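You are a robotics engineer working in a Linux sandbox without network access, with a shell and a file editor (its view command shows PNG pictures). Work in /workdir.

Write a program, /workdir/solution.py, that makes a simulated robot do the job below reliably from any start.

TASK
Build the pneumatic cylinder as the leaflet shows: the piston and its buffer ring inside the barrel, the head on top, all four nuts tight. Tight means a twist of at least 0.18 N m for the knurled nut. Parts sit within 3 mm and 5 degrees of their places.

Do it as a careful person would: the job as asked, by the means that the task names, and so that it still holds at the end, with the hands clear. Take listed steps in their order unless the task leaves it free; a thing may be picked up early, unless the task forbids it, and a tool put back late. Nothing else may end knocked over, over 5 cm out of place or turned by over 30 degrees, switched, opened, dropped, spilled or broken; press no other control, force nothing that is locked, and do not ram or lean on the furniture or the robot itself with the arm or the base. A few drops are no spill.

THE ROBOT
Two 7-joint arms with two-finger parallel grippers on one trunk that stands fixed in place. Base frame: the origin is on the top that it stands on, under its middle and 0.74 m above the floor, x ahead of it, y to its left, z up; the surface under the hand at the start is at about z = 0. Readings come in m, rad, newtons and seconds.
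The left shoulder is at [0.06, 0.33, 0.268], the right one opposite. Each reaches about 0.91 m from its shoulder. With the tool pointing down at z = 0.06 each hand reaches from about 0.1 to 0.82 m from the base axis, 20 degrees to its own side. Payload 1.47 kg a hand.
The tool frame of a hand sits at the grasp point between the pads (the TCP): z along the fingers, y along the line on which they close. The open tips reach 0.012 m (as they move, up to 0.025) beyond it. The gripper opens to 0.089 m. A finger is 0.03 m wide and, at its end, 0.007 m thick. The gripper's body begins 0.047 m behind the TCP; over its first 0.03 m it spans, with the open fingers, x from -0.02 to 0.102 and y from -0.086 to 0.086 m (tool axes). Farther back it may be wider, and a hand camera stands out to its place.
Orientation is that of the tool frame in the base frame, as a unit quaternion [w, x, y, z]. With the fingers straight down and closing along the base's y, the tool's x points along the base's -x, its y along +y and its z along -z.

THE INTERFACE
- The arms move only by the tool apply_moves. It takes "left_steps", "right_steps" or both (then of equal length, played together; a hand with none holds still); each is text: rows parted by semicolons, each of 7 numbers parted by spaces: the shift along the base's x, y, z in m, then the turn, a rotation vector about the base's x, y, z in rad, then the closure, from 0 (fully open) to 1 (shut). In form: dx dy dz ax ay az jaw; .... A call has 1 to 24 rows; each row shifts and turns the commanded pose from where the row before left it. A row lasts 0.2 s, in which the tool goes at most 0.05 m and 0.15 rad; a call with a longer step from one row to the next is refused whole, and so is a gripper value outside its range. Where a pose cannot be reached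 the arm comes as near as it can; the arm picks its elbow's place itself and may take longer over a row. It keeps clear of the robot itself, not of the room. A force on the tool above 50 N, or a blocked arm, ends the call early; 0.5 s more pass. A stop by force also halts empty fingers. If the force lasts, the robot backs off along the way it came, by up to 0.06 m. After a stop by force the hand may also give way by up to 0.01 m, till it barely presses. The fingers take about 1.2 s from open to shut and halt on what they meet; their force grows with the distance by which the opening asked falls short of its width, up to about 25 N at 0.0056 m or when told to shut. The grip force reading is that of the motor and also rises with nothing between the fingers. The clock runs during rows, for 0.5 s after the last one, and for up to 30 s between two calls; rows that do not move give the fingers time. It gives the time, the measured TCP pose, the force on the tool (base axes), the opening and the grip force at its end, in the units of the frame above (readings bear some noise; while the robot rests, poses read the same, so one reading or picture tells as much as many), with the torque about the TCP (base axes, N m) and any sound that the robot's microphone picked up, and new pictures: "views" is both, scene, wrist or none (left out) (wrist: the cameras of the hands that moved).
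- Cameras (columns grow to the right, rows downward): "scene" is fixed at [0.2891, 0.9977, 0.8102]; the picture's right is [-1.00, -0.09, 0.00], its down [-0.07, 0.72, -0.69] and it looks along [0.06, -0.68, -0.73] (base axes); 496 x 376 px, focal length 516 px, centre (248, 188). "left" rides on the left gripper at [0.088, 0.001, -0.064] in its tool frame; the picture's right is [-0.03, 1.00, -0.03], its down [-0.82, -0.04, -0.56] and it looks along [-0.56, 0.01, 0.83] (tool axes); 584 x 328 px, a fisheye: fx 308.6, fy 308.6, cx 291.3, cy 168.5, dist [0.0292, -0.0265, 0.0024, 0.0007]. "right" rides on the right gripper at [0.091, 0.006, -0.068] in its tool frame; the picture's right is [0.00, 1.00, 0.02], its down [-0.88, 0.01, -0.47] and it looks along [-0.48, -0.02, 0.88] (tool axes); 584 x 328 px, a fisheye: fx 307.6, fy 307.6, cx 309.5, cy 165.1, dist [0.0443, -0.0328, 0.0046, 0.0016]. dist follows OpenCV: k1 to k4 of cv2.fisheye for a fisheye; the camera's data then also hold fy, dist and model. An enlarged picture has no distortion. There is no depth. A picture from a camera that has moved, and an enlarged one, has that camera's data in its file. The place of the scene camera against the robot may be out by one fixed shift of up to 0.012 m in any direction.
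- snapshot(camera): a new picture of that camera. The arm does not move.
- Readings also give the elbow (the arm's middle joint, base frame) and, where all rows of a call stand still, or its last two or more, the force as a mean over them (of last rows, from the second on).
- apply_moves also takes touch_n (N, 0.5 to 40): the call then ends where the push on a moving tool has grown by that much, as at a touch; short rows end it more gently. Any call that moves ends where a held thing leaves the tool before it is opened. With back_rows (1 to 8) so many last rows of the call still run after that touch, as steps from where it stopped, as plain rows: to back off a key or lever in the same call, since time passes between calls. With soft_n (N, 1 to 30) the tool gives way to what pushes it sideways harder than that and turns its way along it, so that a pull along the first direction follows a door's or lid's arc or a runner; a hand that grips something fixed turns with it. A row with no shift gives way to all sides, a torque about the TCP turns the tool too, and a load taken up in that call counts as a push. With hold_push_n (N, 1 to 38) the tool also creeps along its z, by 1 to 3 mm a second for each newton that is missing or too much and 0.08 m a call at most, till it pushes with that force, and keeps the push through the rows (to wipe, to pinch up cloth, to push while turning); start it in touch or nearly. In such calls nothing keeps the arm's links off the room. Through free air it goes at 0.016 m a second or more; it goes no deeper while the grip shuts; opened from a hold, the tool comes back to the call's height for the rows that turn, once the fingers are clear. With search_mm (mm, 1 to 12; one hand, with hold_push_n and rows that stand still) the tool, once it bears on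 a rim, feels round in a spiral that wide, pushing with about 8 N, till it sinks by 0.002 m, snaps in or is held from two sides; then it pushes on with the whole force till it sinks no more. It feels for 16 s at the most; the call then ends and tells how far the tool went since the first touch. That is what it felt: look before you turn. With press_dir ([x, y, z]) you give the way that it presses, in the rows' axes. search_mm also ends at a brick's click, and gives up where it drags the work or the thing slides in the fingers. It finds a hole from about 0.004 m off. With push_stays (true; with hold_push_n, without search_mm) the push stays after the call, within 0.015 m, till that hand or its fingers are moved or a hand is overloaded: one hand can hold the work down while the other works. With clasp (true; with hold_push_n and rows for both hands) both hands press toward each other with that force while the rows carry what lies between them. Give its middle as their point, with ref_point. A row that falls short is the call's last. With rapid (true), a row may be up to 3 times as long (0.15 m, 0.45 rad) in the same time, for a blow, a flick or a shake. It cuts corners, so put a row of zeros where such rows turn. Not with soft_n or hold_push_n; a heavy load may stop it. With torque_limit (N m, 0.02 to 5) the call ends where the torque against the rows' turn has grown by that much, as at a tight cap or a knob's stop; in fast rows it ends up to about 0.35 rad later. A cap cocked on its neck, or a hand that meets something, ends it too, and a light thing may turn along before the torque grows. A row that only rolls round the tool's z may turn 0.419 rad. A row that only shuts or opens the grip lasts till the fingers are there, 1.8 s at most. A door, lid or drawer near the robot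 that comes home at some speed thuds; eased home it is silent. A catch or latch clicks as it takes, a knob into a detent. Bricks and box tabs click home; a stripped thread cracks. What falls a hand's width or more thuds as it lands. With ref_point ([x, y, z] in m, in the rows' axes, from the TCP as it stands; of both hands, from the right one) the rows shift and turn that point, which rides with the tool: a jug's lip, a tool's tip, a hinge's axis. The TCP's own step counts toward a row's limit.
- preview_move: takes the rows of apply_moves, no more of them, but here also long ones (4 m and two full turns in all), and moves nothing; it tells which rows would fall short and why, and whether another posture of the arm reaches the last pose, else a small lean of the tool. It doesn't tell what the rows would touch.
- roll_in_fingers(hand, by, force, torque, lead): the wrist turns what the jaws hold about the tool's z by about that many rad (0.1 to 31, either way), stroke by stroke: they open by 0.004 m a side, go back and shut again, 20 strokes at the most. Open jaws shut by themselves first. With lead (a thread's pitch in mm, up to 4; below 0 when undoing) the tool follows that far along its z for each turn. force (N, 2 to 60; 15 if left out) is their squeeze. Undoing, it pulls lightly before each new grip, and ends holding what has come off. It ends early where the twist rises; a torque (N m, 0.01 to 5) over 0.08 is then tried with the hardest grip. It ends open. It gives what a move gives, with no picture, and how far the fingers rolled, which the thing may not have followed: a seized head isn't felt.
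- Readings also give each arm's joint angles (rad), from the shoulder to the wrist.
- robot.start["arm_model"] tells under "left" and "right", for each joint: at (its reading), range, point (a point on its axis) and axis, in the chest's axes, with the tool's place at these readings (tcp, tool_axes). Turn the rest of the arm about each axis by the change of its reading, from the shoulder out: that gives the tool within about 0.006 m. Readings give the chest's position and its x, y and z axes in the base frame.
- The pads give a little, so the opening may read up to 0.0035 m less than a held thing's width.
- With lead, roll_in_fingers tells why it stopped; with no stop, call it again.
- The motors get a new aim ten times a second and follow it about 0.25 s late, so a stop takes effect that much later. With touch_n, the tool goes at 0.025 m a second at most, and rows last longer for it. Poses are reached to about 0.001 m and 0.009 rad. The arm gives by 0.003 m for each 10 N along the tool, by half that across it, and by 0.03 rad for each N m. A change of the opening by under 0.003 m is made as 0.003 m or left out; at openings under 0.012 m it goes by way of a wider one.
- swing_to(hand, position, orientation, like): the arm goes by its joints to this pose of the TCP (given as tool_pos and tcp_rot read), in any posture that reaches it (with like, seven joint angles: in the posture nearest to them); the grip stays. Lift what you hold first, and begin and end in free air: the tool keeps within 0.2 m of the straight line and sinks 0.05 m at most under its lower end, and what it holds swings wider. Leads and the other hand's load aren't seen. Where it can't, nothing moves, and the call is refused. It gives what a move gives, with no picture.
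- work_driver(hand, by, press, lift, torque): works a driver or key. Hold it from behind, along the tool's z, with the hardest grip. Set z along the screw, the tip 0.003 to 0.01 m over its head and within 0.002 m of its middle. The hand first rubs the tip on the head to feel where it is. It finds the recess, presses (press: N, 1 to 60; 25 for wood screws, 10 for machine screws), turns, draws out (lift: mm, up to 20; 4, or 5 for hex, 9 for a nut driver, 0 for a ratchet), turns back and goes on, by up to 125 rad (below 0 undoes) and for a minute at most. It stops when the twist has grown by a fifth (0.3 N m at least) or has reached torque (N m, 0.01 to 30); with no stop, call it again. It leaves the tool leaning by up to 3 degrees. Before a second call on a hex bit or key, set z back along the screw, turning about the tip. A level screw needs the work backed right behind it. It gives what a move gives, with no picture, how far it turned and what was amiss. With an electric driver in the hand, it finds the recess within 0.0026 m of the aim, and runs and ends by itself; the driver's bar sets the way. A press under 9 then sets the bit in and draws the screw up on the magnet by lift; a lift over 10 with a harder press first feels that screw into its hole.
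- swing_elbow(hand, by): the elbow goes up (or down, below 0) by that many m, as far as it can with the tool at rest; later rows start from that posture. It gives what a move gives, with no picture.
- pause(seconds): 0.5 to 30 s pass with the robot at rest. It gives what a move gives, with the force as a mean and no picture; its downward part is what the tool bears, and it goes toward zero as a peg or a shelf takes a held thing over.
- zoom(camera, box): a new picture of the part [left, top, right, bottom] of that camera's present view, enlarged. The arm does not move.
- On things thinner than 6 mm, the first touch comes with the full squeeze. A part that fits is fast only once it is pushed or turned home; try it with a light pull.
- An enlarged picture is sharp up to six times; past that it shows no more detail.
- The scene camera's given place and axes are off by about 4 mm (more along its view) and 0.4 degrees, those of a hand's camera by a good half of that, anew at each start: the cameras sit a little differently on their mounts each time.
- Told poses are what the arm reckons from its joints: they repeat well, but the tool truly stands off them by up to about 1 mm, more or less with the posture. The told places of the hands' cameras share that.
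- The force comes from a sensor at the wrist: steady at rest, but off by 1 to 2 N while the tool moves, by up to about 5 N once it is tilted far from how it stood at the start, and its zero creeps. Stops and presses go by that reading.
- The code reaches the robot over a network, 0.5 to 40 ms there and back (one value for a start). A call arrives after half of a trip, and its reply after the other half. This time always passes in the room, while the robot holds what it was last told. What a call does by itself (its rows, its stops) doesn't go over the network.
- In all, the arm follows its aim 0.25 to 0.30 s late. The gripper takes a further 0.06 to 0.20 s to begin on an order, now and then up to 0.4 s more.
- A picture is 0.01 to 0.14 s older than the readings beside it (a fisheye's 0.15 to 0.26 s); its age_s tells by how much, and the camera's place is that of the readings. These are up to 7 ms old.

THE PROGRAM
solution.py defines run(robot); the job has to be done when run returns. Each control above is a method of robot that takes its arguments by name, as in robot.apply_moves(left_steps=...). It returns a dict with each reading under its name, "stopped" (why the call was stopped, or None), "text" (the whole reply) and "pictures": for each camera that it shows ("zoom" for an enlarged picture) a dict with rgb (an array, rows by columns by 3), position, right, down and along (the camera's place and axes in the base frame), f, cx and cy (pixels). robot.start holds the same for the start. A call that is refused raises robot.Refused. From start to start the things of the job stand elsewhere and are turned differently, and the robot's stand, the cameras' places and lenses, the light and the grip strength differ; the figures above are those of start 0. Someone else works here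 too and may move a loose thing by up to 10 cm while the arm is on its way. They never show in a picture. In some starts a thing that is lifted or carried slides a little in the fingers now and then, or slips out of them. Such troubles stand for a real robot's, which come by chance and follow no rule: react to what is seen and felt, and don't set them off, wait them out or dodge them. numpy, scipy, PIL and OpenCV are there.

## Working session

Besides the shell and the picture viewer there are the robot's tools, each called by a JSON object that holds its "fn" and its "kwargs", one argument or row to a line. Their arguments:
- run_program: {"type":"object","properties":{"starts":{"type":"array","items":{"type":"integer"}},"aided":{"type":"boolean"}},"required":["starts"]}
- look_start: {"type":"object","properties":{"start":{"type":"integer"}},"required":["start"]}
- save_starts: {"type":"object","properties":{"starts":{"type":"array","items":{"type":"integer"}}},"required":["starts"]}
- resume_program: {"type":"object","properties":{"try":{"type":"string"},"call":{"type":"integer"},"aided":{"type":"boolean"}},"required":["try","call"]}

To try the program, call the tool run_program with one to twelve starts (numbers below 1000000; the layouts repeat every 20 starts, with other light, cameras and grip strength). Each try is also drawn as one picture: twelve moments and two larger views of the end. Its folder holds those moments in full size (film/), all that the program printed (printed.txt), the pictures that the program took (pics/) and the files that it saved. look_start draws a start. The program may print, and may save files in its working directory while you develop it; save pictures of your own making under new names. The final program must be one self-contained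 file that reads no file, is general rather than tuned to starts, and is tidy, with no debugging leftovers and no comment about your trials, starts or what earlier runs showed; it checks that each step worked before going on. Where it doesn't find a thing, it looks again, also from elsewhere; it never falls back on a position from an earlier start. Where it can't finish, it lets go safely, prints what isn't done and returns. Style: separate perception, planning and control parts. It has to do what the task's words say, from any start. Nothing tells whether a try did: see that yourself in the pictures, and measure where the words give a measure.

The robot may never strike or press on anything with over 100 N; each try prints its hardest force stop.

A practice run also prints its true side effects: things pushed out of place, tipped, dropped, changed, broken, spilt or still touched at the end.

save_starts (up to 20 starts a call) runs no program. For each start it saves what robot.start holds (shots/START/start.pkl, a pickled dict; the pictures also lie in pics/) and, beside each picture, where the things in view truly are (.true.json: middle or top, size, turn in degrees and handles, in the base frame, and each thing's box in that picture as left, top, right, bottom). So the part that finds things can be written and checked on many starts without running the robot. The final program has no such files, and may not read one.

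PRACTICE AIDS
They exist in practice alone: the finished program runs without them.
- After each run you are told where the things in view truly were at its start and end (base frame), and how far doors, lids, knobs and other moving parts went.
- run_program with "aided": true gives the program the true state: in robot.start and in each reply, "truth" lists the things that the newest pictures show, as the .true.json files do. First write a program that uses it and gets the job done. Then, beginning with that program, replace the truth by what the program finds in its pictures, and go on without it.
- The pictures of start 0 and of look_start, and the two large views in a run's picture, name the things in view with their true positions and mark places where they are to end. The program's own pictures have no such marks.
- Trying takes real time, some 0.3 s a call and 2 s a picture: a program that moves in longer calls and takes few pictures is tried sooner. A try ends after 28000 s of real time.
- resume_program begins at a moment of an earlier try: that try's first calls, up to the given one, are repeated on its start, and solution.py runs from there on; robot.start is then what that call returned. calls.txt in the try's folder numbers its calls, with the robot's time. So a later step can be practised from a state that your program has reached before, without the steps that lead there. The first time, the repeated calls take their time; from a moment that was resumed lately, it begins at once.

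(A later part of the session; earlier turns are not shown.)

```bash
cd /workdir && ls dev dev/src && wc -l dev/src/*.py && cat dev/src/a_geometry.py dev/src/b_models.py
```

```text
dev:
ba.pkl
ba.py
build.py
ctx.sh
ed.py
ev.sh
fing.py
held.py
heldall.py
layouts.pkl
lg.sh
load.py
m1.py
m2.py
m3.py
m4.py
meas.py
p1.py
p2.py
p3.py
p4.py
p5.py
p6.py
p7.py
p8.py
plan.py
plib.py
rep.py
seat.py
smoke.py
src
src_bak1
state.py
stats.py
surv.py
wrap.py

dev/src:
a_geometry.py
b_models.py
c_vision.py
d_search.py
e_planning.py
f_control.py
g_job.py
  212 dev/src/a_geometry.py
  181 dev/src/b_models.py
  239 dev/src/c_vision.py
  362 dev/src/d_search.py
  273 dev/src/e_planning.py
  253 dev/src/f_control.py
  454 dev/src/g_job.py
 1974 total
"""Builds the pneumatic cylinder: barrel, piston, buffer ring, head and four tight nuts.

The file has five parts: geometry and models, perception, planning, control, and the job.
Lengths are in metres and angles in radians, except in the part drawings (millimetres).
"""
import itertools
from collections import namedtuple
from contextlib import suppress
from functools import cached_property, lru_cache

import cv2
import numpy as np
from scipy.ndimage import maximum_filter1d
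from scipy.spatial.transform import Rotation

# ======================================================================================
# Geometry
# ======================================================================================

MM = 1e-3
X, Y, Z = np.eye(3)


def rotation(vector):
    return cv2.Rodrigues(np.asarray(vector, float))[0]


def rotation_vector(matrix):
    return Rotation.from_matrix(matrix).as_rotvec()


def norm(vectors):
    return np.sqrt(np.square(vectors).sum(-1))


def unit(vectors):
    return vectors / np.maximum(norm(vectors), 1e-12)[..., None]


def wrap(angle, period=2 * np.pi):
    return (angle + period / 2) % period - period / 2


def bearing(vector):
    return np.arctan2(vector[..., 1], vector[..., 0])


def level(angle):
    """The horizontal unit vector with this bearing."""
    return np.stack([np.cos(angle), np.sin(angle), 0 * angle], -1)


def swing(source, target):
    """The shortest rotation that takes one unit vector to another."""
    axis = np.cross(source, target)
    return rotation(unit(axis) * np.arctan2(norm(axis), source @ target))


class Pose:
    """A rigid placement; calling it maps points from its frame to the parent frame."""

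    def __init__(self, p=(0, 0, 0), R=None):
        self.p = np.asarray(p, float)
        self.R = np.eye(3) if R is None else R

    def __call__(self, points):
        return np.asarray(points) @ self.R.T + self.p

    def __matmul__(self, other):
        return Pose(self(other.p), self.R @ other.R)

    def local(self, points):
        return (points - self.p) @ self.R

    def inverse(self):
        return Pose(-self.p @ self.R, self.R.T)

    def shifted(self, offset):
        return Pose(self.p + offset, self.R)

    def turned(self, matrix, pivot):
        return Pose(pivot + matrix @ (self.p - pivot), matrix @ self.R)

    @property
    def axis(self):
        return self.R[:, 2]


def slab_span(origin, rays, half):
    """Where rays enter and leave the space between two parallel planes."""
    inverse = 1 / np.where(abs(rays) < 1e-9, 1e-9, rays)
    return -origin * inverse - half * abs(inverse), -origin * inverse + half * abs(inverse)


def tube_span(origin, rays, radius):
    """Where rays enter and leave an endless cylinder round the z axis."""
    square = np.maximum(rays[:, 0] ** 2 + rays[:, 1] ** 2, 1e-12)
    middle = -(rays[:, :2] @ origin[:2]) / square
    spread = middle ** 2 - (origin[:2] @ origin[:2] - radius ** 2) / square
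    half = np.sign(spread) * np.sqrt(abs(spread))
    return middle - half, middle + half


class Solid:
    """A box, or a cylinder along its own z that may have a bore."""

    def __init__(self, pose, half, paint=None, is_round=False, bore=0.0):
        self.pose, self.half = pose, np.asarray(half, float)
        self.paint, self.is_round, self.bore = paint, is_round, bore

    def placed(self, pose, scale=1.0):
        return Solid(pose @ Pose(self.pose.p * scale, self.pose.R), self.half * scale,
                     self.paint, self.is_round, self.bore * scale)

    def padded(self):
        """The solid a little larger and with no known paint, to mask it out of pictures."""
        return Solid(self.pose, self.half + 0.004)

    def distance(self, points):
        """Signed distance of points from the surface, with the bore filled in."""
        local = self.pose.local(points)
        if self.is_round:
            excess = np.stack([np.hypot(local[..., 0], local[..., 1]), abs(local[..., 2])], -1)
            excess = excess - self.half[1:]
        else:
            excess = abs(local) - self.half
        return norm(np.maximum(excess, 0)) + np.minimum(excess.max(-1), 0)

    def hit(self, eye, rays):
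        """The rays that meet the solid, how far they go, and how much the surface faces up.

        The wall of the bore is given as facing down, since little light gets there.
        """
        origin, rays = self.pose.local(eye), rays @ self.pose.R
        spans = [slab_span(origin[2], rays[:, 2], self.half[2])]
        if self.is_round:
            spans.append(tube_span(origin, rays, self.half[0]))
        else:
            spans += [slab_span(origin[k], rays[:, k], self.half[k]) for k in (1, 0)]
        entries, exits = np.array(spans).transpose(1, 0, 2)
        near, far = entries.max(0), exits.min(0)
        index = np.flatnonzero((near < far) & (near > 0))
        near, far, rays, face = near[index], far[index], rays[index], entries[:, index].argmax(0)
        up = self.pose.R[2]
        facing = -np.sign(rays[np.arange(len(index)), 2 - face]) * up[2 - face]
        if self.is_round:
            radial = (origin[:2] + near[:, None] * rays[:, :2]) / self.half[0]
            facing = np.where(face == 0, facing, radial @ up[:2])
        if self.bore:
            opens, closes = tube_span(origin, rays, self.bore)
            within = (opens < near) & (near < closes)
            near, facing = np.where(within, closes, near), np.where(within, -1.0, facing)
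        solid = near < far
        return index[solid], near[solid], facing[solid]

    def outline(self, eye, spacing):
        """Points along the edges and the contour as seen from the eye, with their tangents."""
        curves, lines = [], []
        if self.is_round:
            for radius, end in itertools.product(filter(None, (self.half[0], self.bore)), (-1, 1)):
                count = int(np.clip(2 * np.pi * radius / spacing, 12, 80))
                angles = np.arange(count) * 2 * np.pi / count
                curves.append((radius * level(angles) + end * self.half[2] * Z,
                               level(angles + np.pi / 2)))
            origin = self.pose.local(eye)
            if norm(origin[:2]) > self.half[0]:
                graze = np.arccos(self.half[0] / norm(origin[:2]))
                lines = [(self.half[0] * level(bearing(origin) + side * graze), 2)
                         for side in (-1, 1)]
        else:
            lines = [(np.insert(signs, k, 0) * self.half, k)
                     for k in range(3) for signs in itertools.product((-1, 1), repeat=2)]
        for middle, k in lines:
            count = int(min(2 * self.half[k] / spacing + 0.5, 40))
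            along = np.tile(np.eye(3)[k], (count, 1))
            steps = (2 * np.arange(count) + 1 - count) / max(count, 1) * self.half[k]
            curves.append((middle + along * steps[:, None], along))
        points, tangents = (np.concatenate(column) for column in zip(*curves))
        return self.pose(points), tangents @ self.pose.R.T

    def surface(self, spacing):
        """Points spread over the outer surface."""
        axes = [np.linspace(-1, 1, int(np.ceil(2 * half / spacing)) + 1) for half in self.half]
        if self.is_round:
            axes[:2] = [np.linspace(-1, 1, max(len(axes[0]), 4) | 1)] * 2
        grid = np.stack(np.meshgrid(*axes), -1).reshape(-1, 3)
        grid = grid[abs(grid).max(1) == 1]
        if self.is_round:
            grid[:, :2] = unit(grid[:, :2]) * abs(grid[:, :2]).max(1, keepdims=True)
        return self.pose(grid * self.half)


def box(xs, ys, zs, paint=None):
    """A box between the given bounds, in millimetres."""
    low, high = np.sort([xs, ys, zs]).T * MM
    return Solid(Pose((low + high) / 2), (high - low) / 2, paint)


def disc(radius, zs, paint=None, bore=0.0, at=(0, 0)):
    """An upright cylinder between two heights, in millimetres."""
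    return Solid(Pose(np.array([*at, np.mean(zs)]) * MM),
                 np.array([radius, radius, np.ptp(zs) / 2]) * MM, paint, True, bore * MM)


def strut(start, end, radius, paint=None):
    """A cylinder between two points, in metres."""
    start, end = np.asarray(start, float), np.asarray(end, float)
    axis = unit(end - start) * (1 if end[2] >= start[2] else -1)
    return Solid(Pose((start + end) / 2, swing(Z, axis)), (radius, radius, norm(end - start) / 2),
                 paint, True)


# ======================================================================================
# Models of the parts, the bench and the robot
# ======================================================================================

# A paint is a colour facing up and a colour facing sideways, as multiples of the bench's RGB.
BLUE = np.array([[0.50, 0.92, 1.35], [0.32, 0.52, 0.78]])
BRASS = np.array([[1.70, 1.38, 0.60], [0.95, 0.70, 0.32]])
RED = np.array([[1.30, 0.45, 0.40], [0.95, 0.30, 0.25]])
BLACK = np.array([[0.40, 0.40, 0.40], [0.28, 0.28, 0.28]])
METAL = np.array([[1.60, 1.52, 1.45], [0.85, 0.85, 0.85]])
BEVEL = np.array([[0.95, 0.92, 0.88], [0.85, 0.85, 0.85]])
STEEL = BEVEL[[1, 1]]
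PAPER = np.array([[1.25, 1.15, 1.08], [1.20, 1.10, 1.03]])
GLASS = np.array([[0.70, 0.88, 0.84], [0.40, 0.58, 0.53]])
GLASS_COVER = 0.4

CORNERS = np.array([(1, 1), (-1, 1), (-1, -1), (1, -1)])
ROD_PLACES = 27.0 * CORNERS
ROD_TOP = 111.3

# The parts at nominal size, each upright with its foot at the origin.
SHAPES = {
    "base": [box((-36, 36), (-36, 36), (0, 22), BLUE),
             box((-58, 58), (-29.7, 29.7), (0, 5), METAL),
             box((-8, 8), (-55, 55), (3, 19)),
             disc(19.6, (22, 26), BEVEL), disc(17.6, (26, 28), METAL),
             *[disc(3.5, (5, 5.02), BLACK, at=place) for place in CORNERS * (48, 18)],
             *[disc(3, (22, ROD_TOP - 1), BEVEL, at=place) for place in ROD_PLACES],
             *[disc(2, (ROD_TOP - 1, ROD_TOP), METAL, at=place) for place in ROD_PLACES]],
    "barrel": [disc(24, (0, 70), GLASS, bore=20.5)],
    "piston": [disc(19.6, (0, 5), BRASS), disc(19.6, (5, 11), BLACK),
               disc(19.6, (11, 14.8), BRASS[[1, 1]]), disc(18.3, (14.8, 16), BRASS),
               disc(6, (16, 102), STEEL), disc(4, (102, 104), METAL)],
    "ring": [disc(15, (0.6, 13.4), RED, bore=6.6)],
    "head": [disc(19.6, (0, 5)), box((-36, 36), (-36, 36), (5, 17), BLUE),
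             *[disc(3.7, (17, 17.02), BLACK * 0.6, at=place) for place in ROD_PLACES],
             disc(14, (17, 30), np.array([BEVEL[0], BLUE[0] * 0.85]), bore=6.5),
             disc(13, (30, 31), METAL, bore=6.8)],
    "nut": [disc(8, (0, 14), BLACK, bore=3.4), disc(12.8, (14, 24.6), BLACK, bore=3.6)],
    "leaflet": [box((-210, 210), (0, 192), (0, 5), PAPER),
                box((-210, 210), (0, 3), (0, 299), PAPER).placed(
                    Pose(6 * MM * Z, rotation(-np.pi / 6 * X))),
                *[box((x - 3, x + 3), (150, 192), (0, 220)) for x in (-147, 147)]],
}
# Where the parts sit in the base's frame, in the leaflet's order.
SEATS = (("barrel", (0, 0, 22)), ("piston", (0, 0, 28)), ("ring", (0, 0, 44)), ("head", (0, 0, 87)),
         *(("nut", (x, y, 104)) for x, y in ROD_PLACES))
NUT_SEATS = SEATS[4:]
THREAD_LEAD = MM
# Parts that take a firm push, and how far above their seats they are guided.
GUIDED = {"piston": 0.060, "head": 0.013}
# The bench's back rail, in the frame of the leaflet, which stands roughly parallel to it.
RAIL = [box((-900, 900), (0, 500), (0, 105)).placed(Pose(0.21 * Y, rotation(skew * Z)))
        for skew in (-0.14, 0.14)]
# The stand between the arms, and the arms' columns, in the base frame.
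TRUNK = [disc(52, (0, 55)), box((-95, 75), (-32, 32), (55, 110)),
         strut((0, 0, 0.1), (-0.2, 0, 0.7), 0.028),
         *[solid for y in (330, -330) for solid in (
             disc(64, (0, 15), at=(60, y)), disc(52, (15, 190), at=(60, y)),
             box((-20, 140), (y - 72, y + 72), (-9, 1)))]]
SIDES = {"left": 1, "right": -1}
OTHER = {"left": "right", "right": "left"}
SHOULDERS = {hand: np.array([0.06, 0.33 * side, 0.268]) for hand, side in SIDES.items()}
UPPER_ARM, FOREARM, HAND_LENGTH, WRIST_OFFSET = 0.2977, 0.351, 0.247, 0.076
FULL_GAP = 0.089


@lru_cache(None)
def drawing(kind, fitted):
    """The solids of a shape with the parts that are fitted to it, and points on their surface."""
    solids = SHAPES[kind] + [solid.placed(Pose(np.array(place) * MM))
                             for part, place in fitted for solid in SHAPES[part]]
    return solids, np.concatenate([solid.surface(0.014) for solid in solids])


class Thing:
    """One of the SHAPES at a pose and a scale; the base also lists its filled SEATS."""

    def __init__(self, kind, pose, scale, fitted=()):
        self.kind, self.pose, self.scale, self.fitted = kind, pose, scale, fitted
        self.shape, hull = drawing(kind, fitted)
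        self.points = pose(hull * scale)
        self.centre = pose((hull.min(0) + hull.max(0)) / 2 * scale)
        self.radius = norm(self.points - self.centre).max()
        self.tilt = np.arccos(np.clip(pose.axis[2], -1, 1))

    def at(self, pose, scale=None):
        return Thing(self.kind, pose, scale or self.scale, self.fitted)

    def filled(self, seats):
        return Thing(self.kind, self.pose, self.scale, tuple(seats))

    def shifted(self, offset):
        return self.at(self.pose.shifted(offset))

    def resting_on(self, height):
        return self.shifted((height - self.points[:, 2].min()) * Z)

    def point(self, x=0.0, y=0.0, z=0.0):
        """A point of the drawing, in the frame that the thing stands in."""
        return self.pose(np.array([x, y, z]) * MM * self.scale)

    def seated(self, seat):
        """The part of a seat, as it sits on this base."""
        return Thing(seat[0], Pose(self.point(*seat[1]), self.pose.R), self.scale)

    @cached_property
    def solids(self):
        return [solid.placed(self.pose, self.scale) for solid in self.shape]


def slack_of(kind):
    """How far above its seat a part may be once it is put on; a nut has yet to be screwed down."""
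    return 0.0095 if kind == "nut" else 0.0028


def solids_of(things):
    return [solid for thing in things for solid in thing.solids]


def fingertip(gap):
    """How far the tips reach beyond the TCP; the fingers swing on parallel links."""
    return np.sqrt(0.055 ** 2 - (0.0355 - (FULL_GAP - gap) / 2) ** 2) - 0.030


def finger_solids(gap):
    """Boxes round both fingers and their links, in the tool frame."""
    tip, inner = fingertip(gap) / MM, gap / 2 / MM
    return [box((-half, half), (side * (inner + near), side * min(inner + far, 87)),
                (tip - top, tip - foot))
            for side in (1, -1) for half, near, far, top, foot in (
                (13.5, 0, 7, 3, 0), (16.5, 0, 7, 42, 3), (9.5, 7, 12.5, 42, 4),
                (14, 1, 20, 56, 35), (13, 10, 32, 65, 44 + 0.16 * inner),
                (8, 20, 50, 95, 52 + 0.4 * inner))]


def hand_solids(gap):
    """The whole gripper with its camera and the last link of the arm, in the tool frame."""
    return finger_solids(gap) + [
        box((-25, 34), (-52, 52), (-80, -46)), box((-38, 41), (-52, 52), (-175, -80)),
        box((-57, -38), (-25, 25), (-118, -78)), disc(40, (-275, -175)),
        box((78, 114), (-20, 20), (-100, -61)), strut((0.04, 0, -0.12), (0.085, 0, -0.088), 0.008)]


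def pad_solids(gap):
    """The exact outline of the fingers' ends, with their rounded corners, in the tool frame."""
    tip, inner, paint = fingertip(gap) / MM, gap / 2 / MM, BLACK[[1, 1]]
    solids = []
    for side in (1, -1):
        for half, near, far, end, corner in ((14.9, 0.3, 2.6, tip - 1.15, 3.7),
                                             (16.4, 2.6, 6.9, tip + 0.8, 6.15)):
            ys = side * (inner + near), side * (inner + far)
            solids += [box((-half, half), ys, (tip - 36, end - corner), paint),
                       box((corner - half, half - corner), ys, (tip - 36, end), paint)]
            solids += [strut(*[np.array([x, y, end - corner]) * MM for y in ys], corner * MM, paint)
                       for x in (corner - half, half - corner)]
        solids += [box((-half, half), (side * (inner + near), side * (inner + 14)), (tip - 60, end))
                   for half, near, end in ((18, -1, tip - 28), (10, 7, tip))]
    return solids


def arm_joints(hand, places, axes):
    """Roughly where the elbow and the wrist are, for tool places and tool axes."""
    shoulder = SHOULDERS[hand]
    flange = places - HAND_LENGTH * axes
    outward = level(bearing(flange - shoulder))
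    wrist = flange - WRIST_OFFSET * unit(outward - (outward * axes).sum(-1, keepdims=True) * axes)
    span = np.clip(norm(wrist - shoulder), 0.06, UPPER_ARM + FOREARM - MM)[..., None]
    line = unit(wrist - shoulder)
    along = (span ** 2 + UPPER_ARM ** 2 - FOREARM ** 2) / (2 * span)
    above = unit(np.cross(line, np.cross(Z, outward)))
    return shoulder + along * line + np.sqrt(UPPER_ARM ** 2 - along ** 2) * above, wrist


def link_solids(hand, pose):
    elbow, wrist = arm_joints(hand, pose.p, pose.axis)
    chain = [SHOULDERS[hand] - 0.1 * Z, SHOULDERS[hand], elbow, wrist, pose(-HAND_LENGTH * Z)]
    return [strut(start - 0.04 * unit(end - start), end + 0.04 * unit(end - start), radius)
            for start, end, radius in zip(chain, chain[1:], (0.085, 0.075, 0.07, 0.05))]
```

```bash
cd /workdir && cat dev/src/c_vision.py
```

```text
# ======================================================================================
# Perception
# ======================================================================================

# Brightness and two colour differences; colour counts for more, as shading doesn't change it.
FEATURES = np.array([[1 / 3, 1 / 3, 1 / 3], [1.2, 0, -1.2], [-0.75, 1.5, -0.75]], np.float32)
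TINTS = ("blue", "red", "brass", "dark", "bright", "glass")


def ramp(values, zero, one):
    return np.clip((values - zero) / (one - zero), 0, 1)


def chroma(colour):
    """Logarithms of red over green and of blue over green."""
    red, green, blue = np.moveaxis(np.log(colour + 0.05), -1, 0)
    return red - green, blue - green


def tints(colour):
    """How well colours, relative to the bench's, fit each of the TINTS."""
    red, blue = chroma(colour)
    light = colour.mean(-1)
    grey = ramp(np.hypot(red, blue), 0.35, 0.2)
    return np.stack([
        ramp(blue - red, 0.25, 0.55),
        ramp(red + 0.5 * np.minimum(blue, 0), 0.3, 0.55),
        ramp(-blue, 0.17, 0.35) * ramp(red, 0.0, 0.06) * ramp(red, 0.7, 0.5),
        ramp(light, 0.7, 0.5) * grey,
        ramp(light, 1.1, 1.4) * grey * 0.7,
        ramp(-red, 0.015, 0.05) * ramp(-red, 0.25, 0.15) * ramp(abs(blue + 0.02), 0.1, 0.05)
        * ramp(light, 0.45, 0.6)], -1).astype(np.float32)


def render(eye, rays, solids):
    """Depth and expected colour along rays; the colour is NaN where the paint isn't known."""
    depth, colour = np.full(len(rays), np.inf), np.ones((len(rays), 3))
    for solid in sorted(solids, key=lambda solid: solid.paint is GLASS):
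        offset = solid.pose.p - eye
        clear = offset @ offset - solid.half @ solid.half
        aimed = np.flatnonzero(rays @ offset > (np.sqrt(clear) if clear > 0 else -np.inf))
        if not len(aimed):
            continue
        index, reach, facing = solid.hit(eye, rays[aimed])
        front = reach < depth[aimed[index]]
        index, reach, facing = aimed[index[front]], reach[front], facing[front, None]
        shade = np.nan
        if solid.paint is not None:
            lit, dim = solid.paint
            shade = dim + np.where(facing > 0, lit - dim, -0.5 * dim) * facing ** 2
        if solid.paint is GLASS:
            colour[index] += GLASS_COVER * (np.maximum(shade, dim) - colour[index])
        else:
            depth[index], colour[index] = reach, shade
    return depth, colour


def sample(image, pixels):
    """Interpolated values of an image at a 2D array of pixel positions; zero outside."""
    values = cv2.remap(image, (pixels - 0.5).astype(np.float32), None, cv2.INTER_LINEAR)
    return values.reshape(pixels.shape[:2] + image.shape[2:])


class Camera:
    """A pinhole or fisheye camera whose pose has the axes right, down and along."""

    def __init__(self, data, pose):
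        self.pose, self.focal = pose, data["f"]
        self.middle = np.array([data["cx"], data["cy"]])
        self.size = np.array(data["rgb"].shape[1::-1])
        self.distortion = data.get("dist")

    def bend(self, angle):
        if self.distortion is None:
            return np.tan(np.minimum(angle, 1.5))
        return angle * np.polyval([*self.distortion[::-1], 1], np.minimum(angle, 1.5) ** 2)

    def project(self, points):
        local = self.pose.local(points)
        angle = np.arctan2(norm(local[..., :2]), local[..., 2])
        return self.middle + self.focal * unit(local[..., :2]) * self.bend(angle)[..., None]

    def rays(self, pixels):
        offset = (pixels - self.middle) / self.focal
        table = np.linspace(0, 1.4, 300)
        angle = np.interp(norm(offset), self.bend(table), table)[..., None]
        return np.concatenate([unit(offset) * np.sin(angle), np.cos(angle)], -1) @ self.pose.R.T

    def frames(self, points, border=3):
        pixels = self.project(points)
        return ((pixels > border) & (pixels < self.size - border)).all(-1)


def told_pose(data):
    left, _, right = np.linalg.svd(np.stack([data["right"], data["down"], data["along"]], 1))
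    return Pose(data["position"], left @ right)


class Picture(Camera):
    """A picture, with the solids of the robot that may stand in its way."""

    def __init__(self, data, pose, robot_solids):
        super().__init__(data, pose)
        self.rgb, self.robot_solids = data["rgb"], robot_solids
        self.blurred = {}

    def open_share(self, solids, stride=4):
        """An image that is 1 where none of the solids, nor the robot, is in view, else 0."""
        columns, rows = self.size // stride
        pixels = (np.stack(np.meshgrid(np.arange(columns), np.arange(rows)), -1) + 0.5) * stride
        depth, _ = render(self.pose.p, self.rays(pixels).reshape(-1, 3), solids + self.robot_solids)
        free = cv2.erode(np.isinf(depth).reshape(rows, columns).astype(np.float32), None)
        return cv2.resize(free, tuple(map(int, self.size)))

    @cached_property
    def colour(self):
        """The picture divided by the colour of the bench, which is its commonest grey."""
        rgb = cv2.GaussianBlur(self.rgb.astype(np.float32), (0, 0), 0.8)
        logs = np.log(rgb[::5, ::5][self.open_share([], 8)[::5, ::5] > 0.5] + 1)
        greys = logs[(np.ptp(logs, axis=1) < 0.42) & (logs.mean(1) > 4.0)]
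        if len(greys) < 50:
            return rgb / 130
        spread = np.column_stack([greys.mean(1) / 0.25, np.diff(greys, axis=1) / 0.03])
        trials = spread[::len(spread) // 50]
        near = norm(spread - trials[:, None]) < 1
        coolness = 0.03 * trials[:, 1:].sum(1)
        return rgb / np.exp(greys[near[np.argmax(near.sum(1) * np.exp(10 * coolness))]].mean(0))

    @cached_property
    def tints(self):
        return tints(cv2.GaussianBlur(self.colour, (0, 0), 0.8))

    @cached_property
    def bare(self):
        """Where the picture shows the bench itself."""
        return ramp(np.hypot(*chroma(self.colour)), 0.08, 0.04) * ramp(self.colour.mean(-1), 0.4, 0.55)

    def features(self, blur):
        if blur not in self.blurred:
            image = self.colour @ FEATURES.T
            self.blurred[blur] = cv2.GaussianBlur(image, (0, 0), blur) if blur else image
        return self.blurred[blur]


class EdgeMatch:
    """The visible edges of some solids, each matched to the nearest fitting step in a picture."""

    def __init__(self, picture, solids, others, reach):
        eye = picture.pose.p
        extent = max(norm(solid.half) for solid in solids)
        outlines = [solid.outline(eye, extent / 18) for solid in solids if solid.paint is not None]
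        points, tangents = (np.concatenate(column) for column in zip(*outlines))
        across = unit(np.cross(points - eye, tangents)) * 0.15 * MM
        depth, colour = render(eye, unit(np.concatenate([points + across, points - across]) - eye),
                               solids + others + picture.robot_solids)
        steps = np.subtract(*np.split(colour, 2)) @ FEATURES.T
        keep = ((np.maximum(*np.split(depth, 2)) > norm(points - eye) - MM)
                & (norm(np.nan_to_num(steps)) > 0.08) & picture.frames(points))
        self.eye, self.points = eye, points[keep]
        self.pixel = norm(solids[0].pose.p - eye) / picture.focal
        self.worth = np.minimum(norm(steps[keep]) / 0.4, 1)
        self.normals, self.strength = np.zeros((0, 3)), np.zeros(0)
        if keep.any():
            pixels, self.strength = self.search(picture, tangents[keep], across[keep], steps[keep],
                                                max(reach / self.pixel, 2.5))
            self.normals = unit(np.cross(picture.rays(pixels), tangents[keep]))

    def search(self, picture, tangents, across, steps, reach):
        pixels = picture.project(self.points)
        along = unit(picture.project(self.points + 0.1 * MM * tangents) - pixels)
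        normal = along[:, ::-1] * (1, -1)
        normal *= np.sign(((picture.project(self.points + across) - pixels) * normal).sum(1))[:, None]
        pitch = max(reach / 10, 0.5)
        half = int(reach / pitch) + 1
        offsets = np.arange(-half - 3, half + 4) * pitch
        line = pixels[:, None] + normal[:, None] * offsets[:, None]
        image = picture.features(int(pitch))
        profile = sum(sample(image, line + along[:, None] * k * (pitch + 1)) for k in (-1, 0, 1)) / 3
        profile = (profile * (steps / np.square(steps).sum(1)[:, None])[:, None]).sum(2)
        rise = (profile[:, 6:] + profile[:, 5:-1] - profile[:, 1:-5] - profile[:, :-6]) / 2
        before, here, after, offsets = rise[:, :-2], rise[:, 1:-1], rise[:, 2:], offsets[4:-4]
        strength = ramp(here, 0.08, 0.4) * ramp(here, 5, 3) * (here >= before) * (here > after)
        best = np.arange(len(pixels)), np.argmax(
            strength * np.sqrt(np.clip(here, 0, 1)) * np.exp(-0.5 * (offsets / reach) ** 2), 1)
        shift = (after - before)[best] / np.maximum(2 * (2 * here - before - after)[best], 1e-6)
        found = offsets[best[1]] + pitch * np.clip(shift, -0.5, 0.5)
        return pixels + normal * found[:, None], strength[best]

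    @property
    def misses(self):
        return ((self.points - self.eye) * self.normals).sum(1)

    @property
    def support(self):
        return self.worth @ (self.strength * ramp(abs(self.misses) / (0.3 * MM + self.pixel), 1.6, 0.8))


def freedom(shift, turn=(0, 0, 0), grow=0.0, axes=None):
    """The expected size of a fit's shifts and turns along the axes, and of its growth."""
    matrix = np.diag([*shift, *turn, grow])
    if axes is not None:
        matrix[:3], matrix[3:6] = axes @ matrix[:3], axes @ matrix[3:6]
    return matrix


def align(shape, pose, scale, pivot, pictures, others, play, reaches):
    """Fits a shape to the edges in the pictures.

    Gives its pose, its scale and the share of its edges that the pictures bear out.
    """
    total = np.zeros(7)
    for reach in reaches:
        solids = [solid.placed(pose, scale) for solid in shape]
        matches = [EdgeMatch(picture, solids, others, reach) for picture in pictures]
        points, normals, misses, weights, noise = (np.concatenate(column) for column in zip(*[
            (match.points, match.normals, match.misses, match.strength * match.worth,
             np.full(len(match.points), max(reach / 5, 0.4 * match.pixel))) for match in matches]))
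        slopes = np.column_stack([normals, np.cross(points - pivot, normals),
                                  ((points - pose.p) * normals).sum(1)]) @ play
        change = np.zeros(7)
        for _ in range(6):
            trust = 0.3 * weights / (noise ** 2 + (misses + slopes @ change) ** 2)
            change = -np.linalg.solve(slopes.T * trust @ slopes + np.eye(7),
                                      slopes.T @ (trust * misses) + total)
        total, move = total + change, play @ change
        pose = pose.turned(rotation(move[3:6]), pivot).shifted(move[:3])
        scale, pivot = scale * (1 + move[6]), pivot + move[:3]
    worth = sum(match.worth.sum() for match in matches)
    return pose, scale, sum(match.support for match in matches) / (worth + 5)


def refine(thing, pictures, others, play, reach=0.004, pivot=None):
    """The thing fitted to the pictures from a close guess, and how good the fit is."""
    pose, scale, quality = align(thing.shape, thing.pose, thing.scale,
                                 thing.centre if pivot is None else pivot, pictures, others, play,
                                 [*np.geomspace(reach, 0.8 * MM, 4), 0.8 * MM])
    return thing.at(pose, scale), quality
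```

```bash
cd /workdir && cat dev/src/d_search.py
```

```text
def mounting(told, pictures, gap):
    """The camera's true pose on the hand, from pictures of the fingers, and how good it is."""
    pose, _, quality = align(pad_solids(gap), Pose(), 1.0, told.p, pictures, [],
                             freedom((2 * MM,) * 3, (0.003,) * 3),
                             np.array([8, 6, 4, 2, 1, 0.6, 0.6]) * MM)
    return pose.inverse() @ told, quality


def plane_grid(xs, ys, cell):
    x, y = np.meshgrid(np.arange(*xs, cell), np.arange(*ys, cell), indexing="ij")
    return np.stack([x, y, 0 * x], -1)


def find_leaflet(pictures, bench):
    """The standing leaflet: the pose at which its board covers paper, not bench, in all views."""
    cell = 0.008
    grid = plane_grid((-0.2, 1.2), (-0.9, 0.9), cell)
    board = SHAPES["leaflet"][1]
    rungs = board.pose(np.linspace(-0.95, 0.8, 6)[:, None] * board.half[2] * Z)
    layers = np.zeros((len(rungs), *grid.shape[:2]), np.float32)
    for picture in pictures:
        red, blue = chroma(picture.colour)
        plain = ramp(np.hypot(red, blue), 0.35, 0.25) * ramp(picture.colour.mean(-1), 0.4, 0.6)
        paper = plain * (2 * ramp(red - blue, 0.03, 0.09) - 1) - ramp(-blue, 0.4, 0.6)
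        paper = cv2.GaussianBlur(paper * picture.open_share([]), (0, 0), 2)
        layers += [sample(paper, picture.project(grid + (bench + z) * Z)) for z in rungs[:, 2]]
    probes = [(k, x, rung[1], weight) for k, rung in enumerate(rungs) for x, weight
              in [(-0.225, -2), (0.225, -2), *((x, 1) for x in np.linspace(-0.2, 0.2, 7))]]
    probes += [(0, x, y, weight) for x in np.linspace(-0.2, 0.2, 7)
               for y, weight in ((-0.015, -2), (0.08, 1), (0.16, 1))]
    margin = 40
    rows, columns = np.array(grid.shape[:2]) - 2 * margin

    def fit(scale):
        best = -np.inf, None
        for yaw in np.radians(np.arange(-180, 1, 3)):
            turn, score = rotation(yaw * Z), 0
            for k, x, y, weight in probes:
                i, j = margin + np.round(turn[:2, :2] @ (x * scale, y) / cell).astype(int)
                score = score + weight * layers[k, i:i + rows, j:j + columns]
            if score.max() > best[0]:
                i, j = np.unravel_index(score.argmax(), score.shape)
                best = score.max(), Pose(grid[i + margin, j + margin] + bench * Z, turn)
        leaflet = Thing("leaflet", best[1], scale)
        for reach in (0.02, 0.01):
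            leaflet, quality = refine(leaflet, pictures, [],
                                      freedom((0.01, 0.01, 0.005), (0, 0, 0.05), 0.04), reach)
        return leaflet, quality

    return best_fit(map(fit, np.linspace(0.91, 1.09, 5)))


# For each part: its tint, the height and radius of a patch of that tint (mm), and the
# tilts at which it can rest, with the turn after which it then looks the same (degrees).
LOOKS = {
    "base": ("blue", 18, 42, [(0, 180)]),
    "head": ("blue", 15, 42, [(0, 90), (180, 90), (90, 360), (147.5, 360)]),
    "piston": ("brass", 15, 18, [(0, 0), (99, 360)]),
    "ring": ("red", 11, 15, [(0, 0), (90, 180)]),
    "nut": ("dark", 17, 13, [(0, 0), (180, 0), (90, 360), (70.5, 360)]),
    "barrel": ("glass", 32, 26, [(0, 0), (90, 180)]),
}
COUNTS = {kind: 4 if kind == "nut" else 1 for kind in LOOKS}
PLAUSIBLE, CERTAIN = 0.5, 0.78


def marker_height(part):
    """The height of the part's patch of tint; on a closed cylinder that is the head."""
    return 100 if SEATS[3] in part.fitted else LOOKS[part.kind][1]


def spots(part, pictures, masks, grid):
    """Places on the grid where a patch of the part's tint stands out from the bench, best first."""
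    tint, _, radius, _ = LOOKS[part.kind]
    grid = grid + marker_height(part) * MM * Z
    seen, tinted, bare = sum(
        np.array([sample(mask * layer, picture.project(grid))
                  for layer in (1, picture.tints[..., TINTS.index(tint)], picture.bare)])
        for picture, mask in zip(pictures, masks))
    radius = radius * MM * part.scale / (grid[1, 0, 0] - grid[0, 0, 0])
    span = np.arange(-int(2.8 * radius), int(2.8 * radius) + 1)
    distance = np.hypot(*np.meshgrid(span, span)) / radius

    def share(layer, near, far):
        zone = ((distance >= near) & (distance < far)).astype(np.float32)
        return cv2.filter2D(layer, -1, zone) / (cv2.filter2D(seen, -1, zone) + zone.sum() / 4)

    response = share(tinted, 0, 1) - 0.7 * share(tinted, 1.35, 1.8)
    response *= ramp(share(bare, 1.5, 2.8), 0.15, 0.4)
    peaks = (response > 0.12) & (response == cv2.dilate(response, (distance < 1.2).astype(np.uint8)))
    return grid[peaks][np.argsort(-response[peaks])]


class Patch:
    """The tints that a picture shows round a point, on a small grid of rays, to try poses on."""

    def __init__(self, picture, centre, radius, reach, others, cells=20):
        self.eye, self.cell = picture.pose.p, radius / cells
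        self.slack = int(np.ceil(reach / self.cell))
        self.axes = (swing(picture.pose.axis, unit(centre - self.eye)) @ picture.pose.R)[:, :2].T
        span = np.arange(-cells - self.slack, cells + self.slack + 1) * self.cell
        points = centre + np.stack(np.meshgrid(span, span), -1) @ self.axes
        depth, colour = render(self.eye, unit(points - self.eye).reshape(-1, 3),
                               others + picture.robot_solids)
        self.inner = (slice(self.slack, self.slack + 2 * cells + 1),) * 2
        self.rays = unit(points[self.inner] - self.eye)
        self.seen = sample(picture.tints, picture.project(points))
        unknown = np.isnan(colour[:, 0]) | (depth < norm(centre - self.eye))
        self.open = (picture.frames(points) & ~unknown.reshape(points.shape[:2])).astype(np.float32)
        self.backed = np.isfinite(depth).reshape(points.shape[:2])[self.inner]
        self.behind = tints(np.nan_to_num(colour, nan=1.0)).reshape(self.seen.shape)
        self.baseline = self.open * (self.behind * (2 * self.seen - self.behind)).sum(-1)
        self.seen *= self.open[..., None]

    def expected(self, thing):
        _, colour = render(self.eye, self.rays.reshape(-1, 3), thing.solids)
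        colour = np.nan_to_num(colour, nan=1.0).reshape(self.rays.shape)
        return tints(colour), (colour != 1).any(-1).astype(np.float32)

    def best_shift(self, thing):
        """How much of the patch the thing explains at best, and its shift across the view."""
        expected, cover = self.expected(thing)
        pairs = [(self.open, -np.square(expected).sum(-1)), (self.baseline, -cover)]
        pairs += [(self.seen[..., k], 2 * expected[..., k])
                  for k in range(len(TINTS)) if expected[..., k].any()]
        gain = sum(cv2.matchTemplate(image, template, cv2.TM_CCORR) for image, template in pairs)
        _, best, _, place = cv2.minMaxLoc(gain)
        return best, (np.array(place) - self.slack) * self.cell @ self.axes

    def overlap(self, thing):
        """Areas of the thing's tint: seen where expected, either of the two, in view, in all."""
        expected, cover = self.expected(thing)
        k = TINTS.index(LOOKS[thing.kind][0])
        visible = expected[..., k] * self.open[self.inner]
        rim = cv2.dilate(cover, None, iterations=4) * (self.behind[self.inner][..., k] < 0.3)
        seen = self.seen[self.inner][..., k] * np.maximum(cover, rim)
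        if TINTS[k] == "glass":  # Its tint shows against the bench alone.
            seen = np.where(self.backed, 0.6 * visible, seen)
        return np.sum([np.minimum(seen, visible), np.maximum(seen, visible), visible,
                       expected[..., k]], (1, 2)) + 1e-6


def tint_match(thing, pictures, others):
    """How well the thing's tint is where it should be, and how many views' worth can be seen."""
    shared, either, visible, whole = sum(
        Patch(picture, thing.centre, 1.2 * thing.radius, 0, others).overlap(thing)
        for picture in pictures)
    return shared / (either + 0.03 * whole), visible / whole * len(pictures)


def evidence(thing, edge_quality, pictures, others):
    """How well edges and tints together bear a thing out."""
    return np.sqrt(edge_quality * tint_match(thing, pictures, others)[0])


def best_fit(fits):
    return max(fits, key=lambda fit: fit[1])


def confirm(thing, pictures, others, reach=0.004, grow=0.0):
    """A resting thing fitted from a close guess, and the evidence for it."""
    rock = 0.02 if thing.tilt > 0.1 else 0
    play = freedom((0.005, 0.005, 0.4 * MM + 0.1 * grow), (rock, rock, 0.15), grow)
    thing, quality = refine(thing, pictures, others, play, reach)
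    return thing, evidence(thing, quality, pictures, others)


def recognise(part, spot, pictures, others, bench, grow=0.0):
    """The resting pose of a part near a spot that fits the pictures best, and how well."""
    best = part, 0.0
    for tilt, period in LOOKS[part.kind][3]:
        guesses = []
        for yaw in np.radians(np.arange(0, period or 1, 10 if part.radius > 0.03 else 20)):
            guess = part.at(Pose(R=rotation(yaw * Z) @ rotation(np.radians(tilt) * Y)))
            guesses.append(guess.shifted(spot - guess.point(z=marker_height(part))).resting_on(bench))
        centre = np.mean([guess.centre for guess in guesses], 0)
        radius = part.radius + norm(guesses[0].centre - centre)
        patch = Patch(pictures[0], centre, radius, 0.008 + part.radius / 4, others,
                      int(np.clip(radius / (2.5 * MM), 14, 32)))
        (_, shift), guess = max(((patch.best_shift(guess), guess) for guess in guesses),
                                key=lambda entry: entry[0][0])
        ray = centre + shift - patch.eye
        thing, score = confirm(guess.shifted(shift - ray * shift[2] / ray[2]), pictures, others,
                               0.003 + part.radius / 20, grow)
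        if score > best[1] + (0.04 if tilt and best[0].tilt < 0.1 else 0):
            best = thing, score
        if best[1] > CERTAIN:
            break
    return best


def clear_views(place, pictures, masks):
    """The few pictures that show a place best."""
    ring = place + 0.025 * level(np.arange(8) * np.pi / 4)
    merits = [sample(mask, picture.project(ring[None])).mean() ** 2 / norm(place - picture.pose.p)
              for picture, mask in zip(pictures, masks)]
    return [pictures[k] for k in np.argsort(merits)[::-1][:3] if merits[k] >= 0.4 * max(merits)]


def locate_held(thing, tool, grip_point, picture, others):
    """A held thing as it is now; it is taken to have slid or swung only if that fits clearly better."""
    fits = [refine(thing, [picture], others, freedom((0.4 * MM,) * 3, (0.004,) * 3), MM, grip_point)]
    if fits[0][1] < 0.72:
        play = freedom((0.004, 0.4 * MM, 0.004), (0.004, 0.12, 0.08), axes=tool.R)
        patch = Patch(picture, thing.centre, 1.3 * thing.radius, 0.014, others, 28)
        guesses = [thing, thing.shifted(-0.004 * Z)]
        for angle in np.radians([0, -10, 10, -22, 22]):
            guess = thing.at(thing.pose.turned(rotation(angle * tool.R[:, 1]), grip_point))
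            shift = patch.best_shift(guess)[1]
            guesses.append(guess.shifted(shift - (shift @ tool.R[:, 1]) * tool.R[:, 1]))
        fits += [refine(guess, [picture], others, play, 0.003, grip_point) for guess in guesses]
    return max(fits, key=lambda fit: fit[1] + 0.1 * (fit is fits[0]))


def seat_gap(base, seat, pictures, others):
    """How far above its seat a part is seen; infinite if it is not seen upright there."""
    part = base.seated(seat)
    others = others + base.filled(other for other in base.fitted if other != seat).solids
    play = freedom((0.5 * MM, 0.5 * MM, 0.004), (0.03, 0.03, 0.01))
    seen, quality = best_fit(refine(part.shifted(rise * Z), pictures, others, play, 0.003)
                             for rise in (0, 0.005))
    if seen.tilt > 0.06 or evidence(seen, quality, pictures, others) < 0.42:
        return np.inf
    return seen.centre[2] - part.centre[2]


def find_perched(seated, pictures, others):
    return seated, 0.0


class Scene:
    """What is known of the bench: its height, the leaflet, and the parts that are not in a hand."""

    def __init__(self):
        self.bench, self.scale, self.sized = 0.0, 1.0, False
        self.leaflet = None
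        self.things = []
        self.fitted = ()
        self.in_hand = None
        self.disproved, self.doubtful = [], []

    @property
    def furniture(self):
        if not self.leaflet:
            return []
        solids = self.leaflet.solids + [solid.placed(self.leaflet.pose) for solid in RAIL]
        return [solid.padded() for solid in solids]

    @property
    def base(self):
        return next(iter(self.of_kind("base")), None)

    def of_kind(self, kind):
        return [thing for thing in self.things if thing.kind == kind]

    def missing(self, kind):
        elsewhere = [part for part, _ in self.fitted] + [self.in_hand]
        return COUNTS[kind] - len(self.of_kind(kind)) - elsewhere.count(kind)

    @property
    def incomplete(self):
        return any(map(self.missing, COUNTS))

    def surroundings(self, thing=None):
        return self.furniture + solids_of(other for other in self.things if other is not thing)

    def replace(self, old, new):
        self.things = [thing for thing in self.things if thing is not old] + ([new] if new else [])
        return new

    def set_fitted(self, count):
        self.fitted = SEATS[:count]
        self.replace(self.base, self.base.filled(self.fitted))

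    def is_guided(self, part):
        """Whether a part is so far into its place that it only has to be pushed home."""
        if part.kind not in GUIDED:
            return False
        offset = part.pose.p - self.base.point(*dict(SEATS)[part.kind])
        return norm(offset[:2]) < 0.003 and 0 < offset[2] < GUIDED[part.kind] * self.scale

    def gap(self, seat, pictures):
        return seat_gap(self.base, seat, pictures, self.surroundings(self.base))

    def sits(self, seat, pictures):
        return self.gap(seat, pictures) < slack_of(seat[0])

    def measure(self, thing, pictures, in_front=()):
        """A known thing as close pictures show it, or None if it is not there."""
        seen, score = confirm(thing, pictures, self.surroundings(thing) + list(in_front), 0.007)
        if score < PLAUSIBLE:
            self.disproved.append(thing)
        return self.replace(thing, seen if score >= PLAUSIBLE else None)

    def review(self, pictures):
        """Checks that the last part still sits, and looks on the base for a missing next one."""
        if self.fitted and not self.sits(self.fitted[-1], pictures):
            self.set_fitted(len(self.fitted) - 1)
        for seat in SEATS[len(self.fitted):][:1]:
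            if self.missing(seat[0]) and seat[0] != "nut" and self.sits(seat, pictures):
                self.set_fitted(len(self.fitted) + 1)
            elif self.missing(seat[0]):
                thing, score = find_perched(self.base.seated(seat), pictures, self.surroundings())
                self.things += [thing] * (score > PLAUSIBLE + 0.1)

    def gauge(self, pictures, reach):
        """Takes the bench's height and the kit's size from several views of the base."""
        base, quality = refine(self.base, pictures, self.surroundings(self.base),
                               freedom((0.005,) * 3, (0, 0, 0.05), 0.03), reach)
        if quality > PLAUSIBLE:
            self.replace(self.base, base)
            self.bench, self.scale, self.sized = base.pose.p[2], base.scale, True
            self.things = [thing.at(thing.pose, self.scale).resting_on(self.bench)
                           for thing in self.things]
        return quality > PLAUSIBLE

    def update(self, pictures, keep=None):
        """Checks the known things that the pictures show, and looks for those that are missing."""
        masks = [picture.open_share(self.furniture) for picture in pictures]
        for thing in [thing for thing in self.things if thing is not keep]:
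            self.replace(thing, self.recheck(thing, clear_views(thing.centre, pictures, masks)))
        self.doubtful = []
        for kind in COUNTS:
            if self.missing(kind):
                self.search(kind, pictures, masks)
            if self.base and not self.sized:
                self.gauge(pictures, 0.005)

    def recheck(self, thing, views):
        others, distance = self.surroundings(thing), norm(thing.centre - views[0].pose.p)
        match, visible = tint_match(thing, views, others)
        if visible < 0.7 or distance > 0.6:
            return thing
        if match < 0.12:
            return None
        seen, score = confirm(thing, views, others)
        if score > PLAUSIBLE + 0.1:
            return seen if distance < 0.35 else thing
        found, better = recognise(thing, thing.point(z=marker_height(thing)), views, others, self.bench)
        return found if better > max(score + 0.1, PLAUSIBLE) else thing

    def search(self, kind, pictures, masks):
        """Adds the missing things of a kind that are clearly seen, and notes the doubtful ones."""
        part = Thing(kind, Pose(), self.scale, self.fitted if kind == "base" else ())
        grid = plane_grid((-0.12, 0.85), (-0.85, 0.85), 0.004) + self.bench * Z
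        known = [thing for thing in self.things if LOOKS[thing.kind][0] == LOOKS[kind][0]]
        places = [spot for spot in spots(part, pictures, masks, grid)
                  if all(norm((spot - thing.centre)[:2]) > 0.02 for thing in known)]
        finds = []
        for spot in places[:self.missing(kind) + 3]:
            thing, score = recognise(part, spot, clear_views(spot, pictures, masks),
                                     self.surroundings(), self.bench, 0.0 if self.sized else 0.05)
            errors = sum(old.kind == kind and norm(old.centre - thing.centre) < 0.025
                         for old in self.disproved)
            finds.append((thing, score - 0.1 * (thing.tilt > 0.1) - 0.06 * min(errors, 2)))
        for thing, score in sorted(finds, key=lambda entry: -entry[1]):
            overlaps = any(solid.distance(thing.points).min() < -0.005
                           for solid in solids_of(self.things))
            if self.missing(kind) and not overlaps and score > 0.15:
                (self.things if score > PLAUSIBLE else self.doubtful).append(thing)
```

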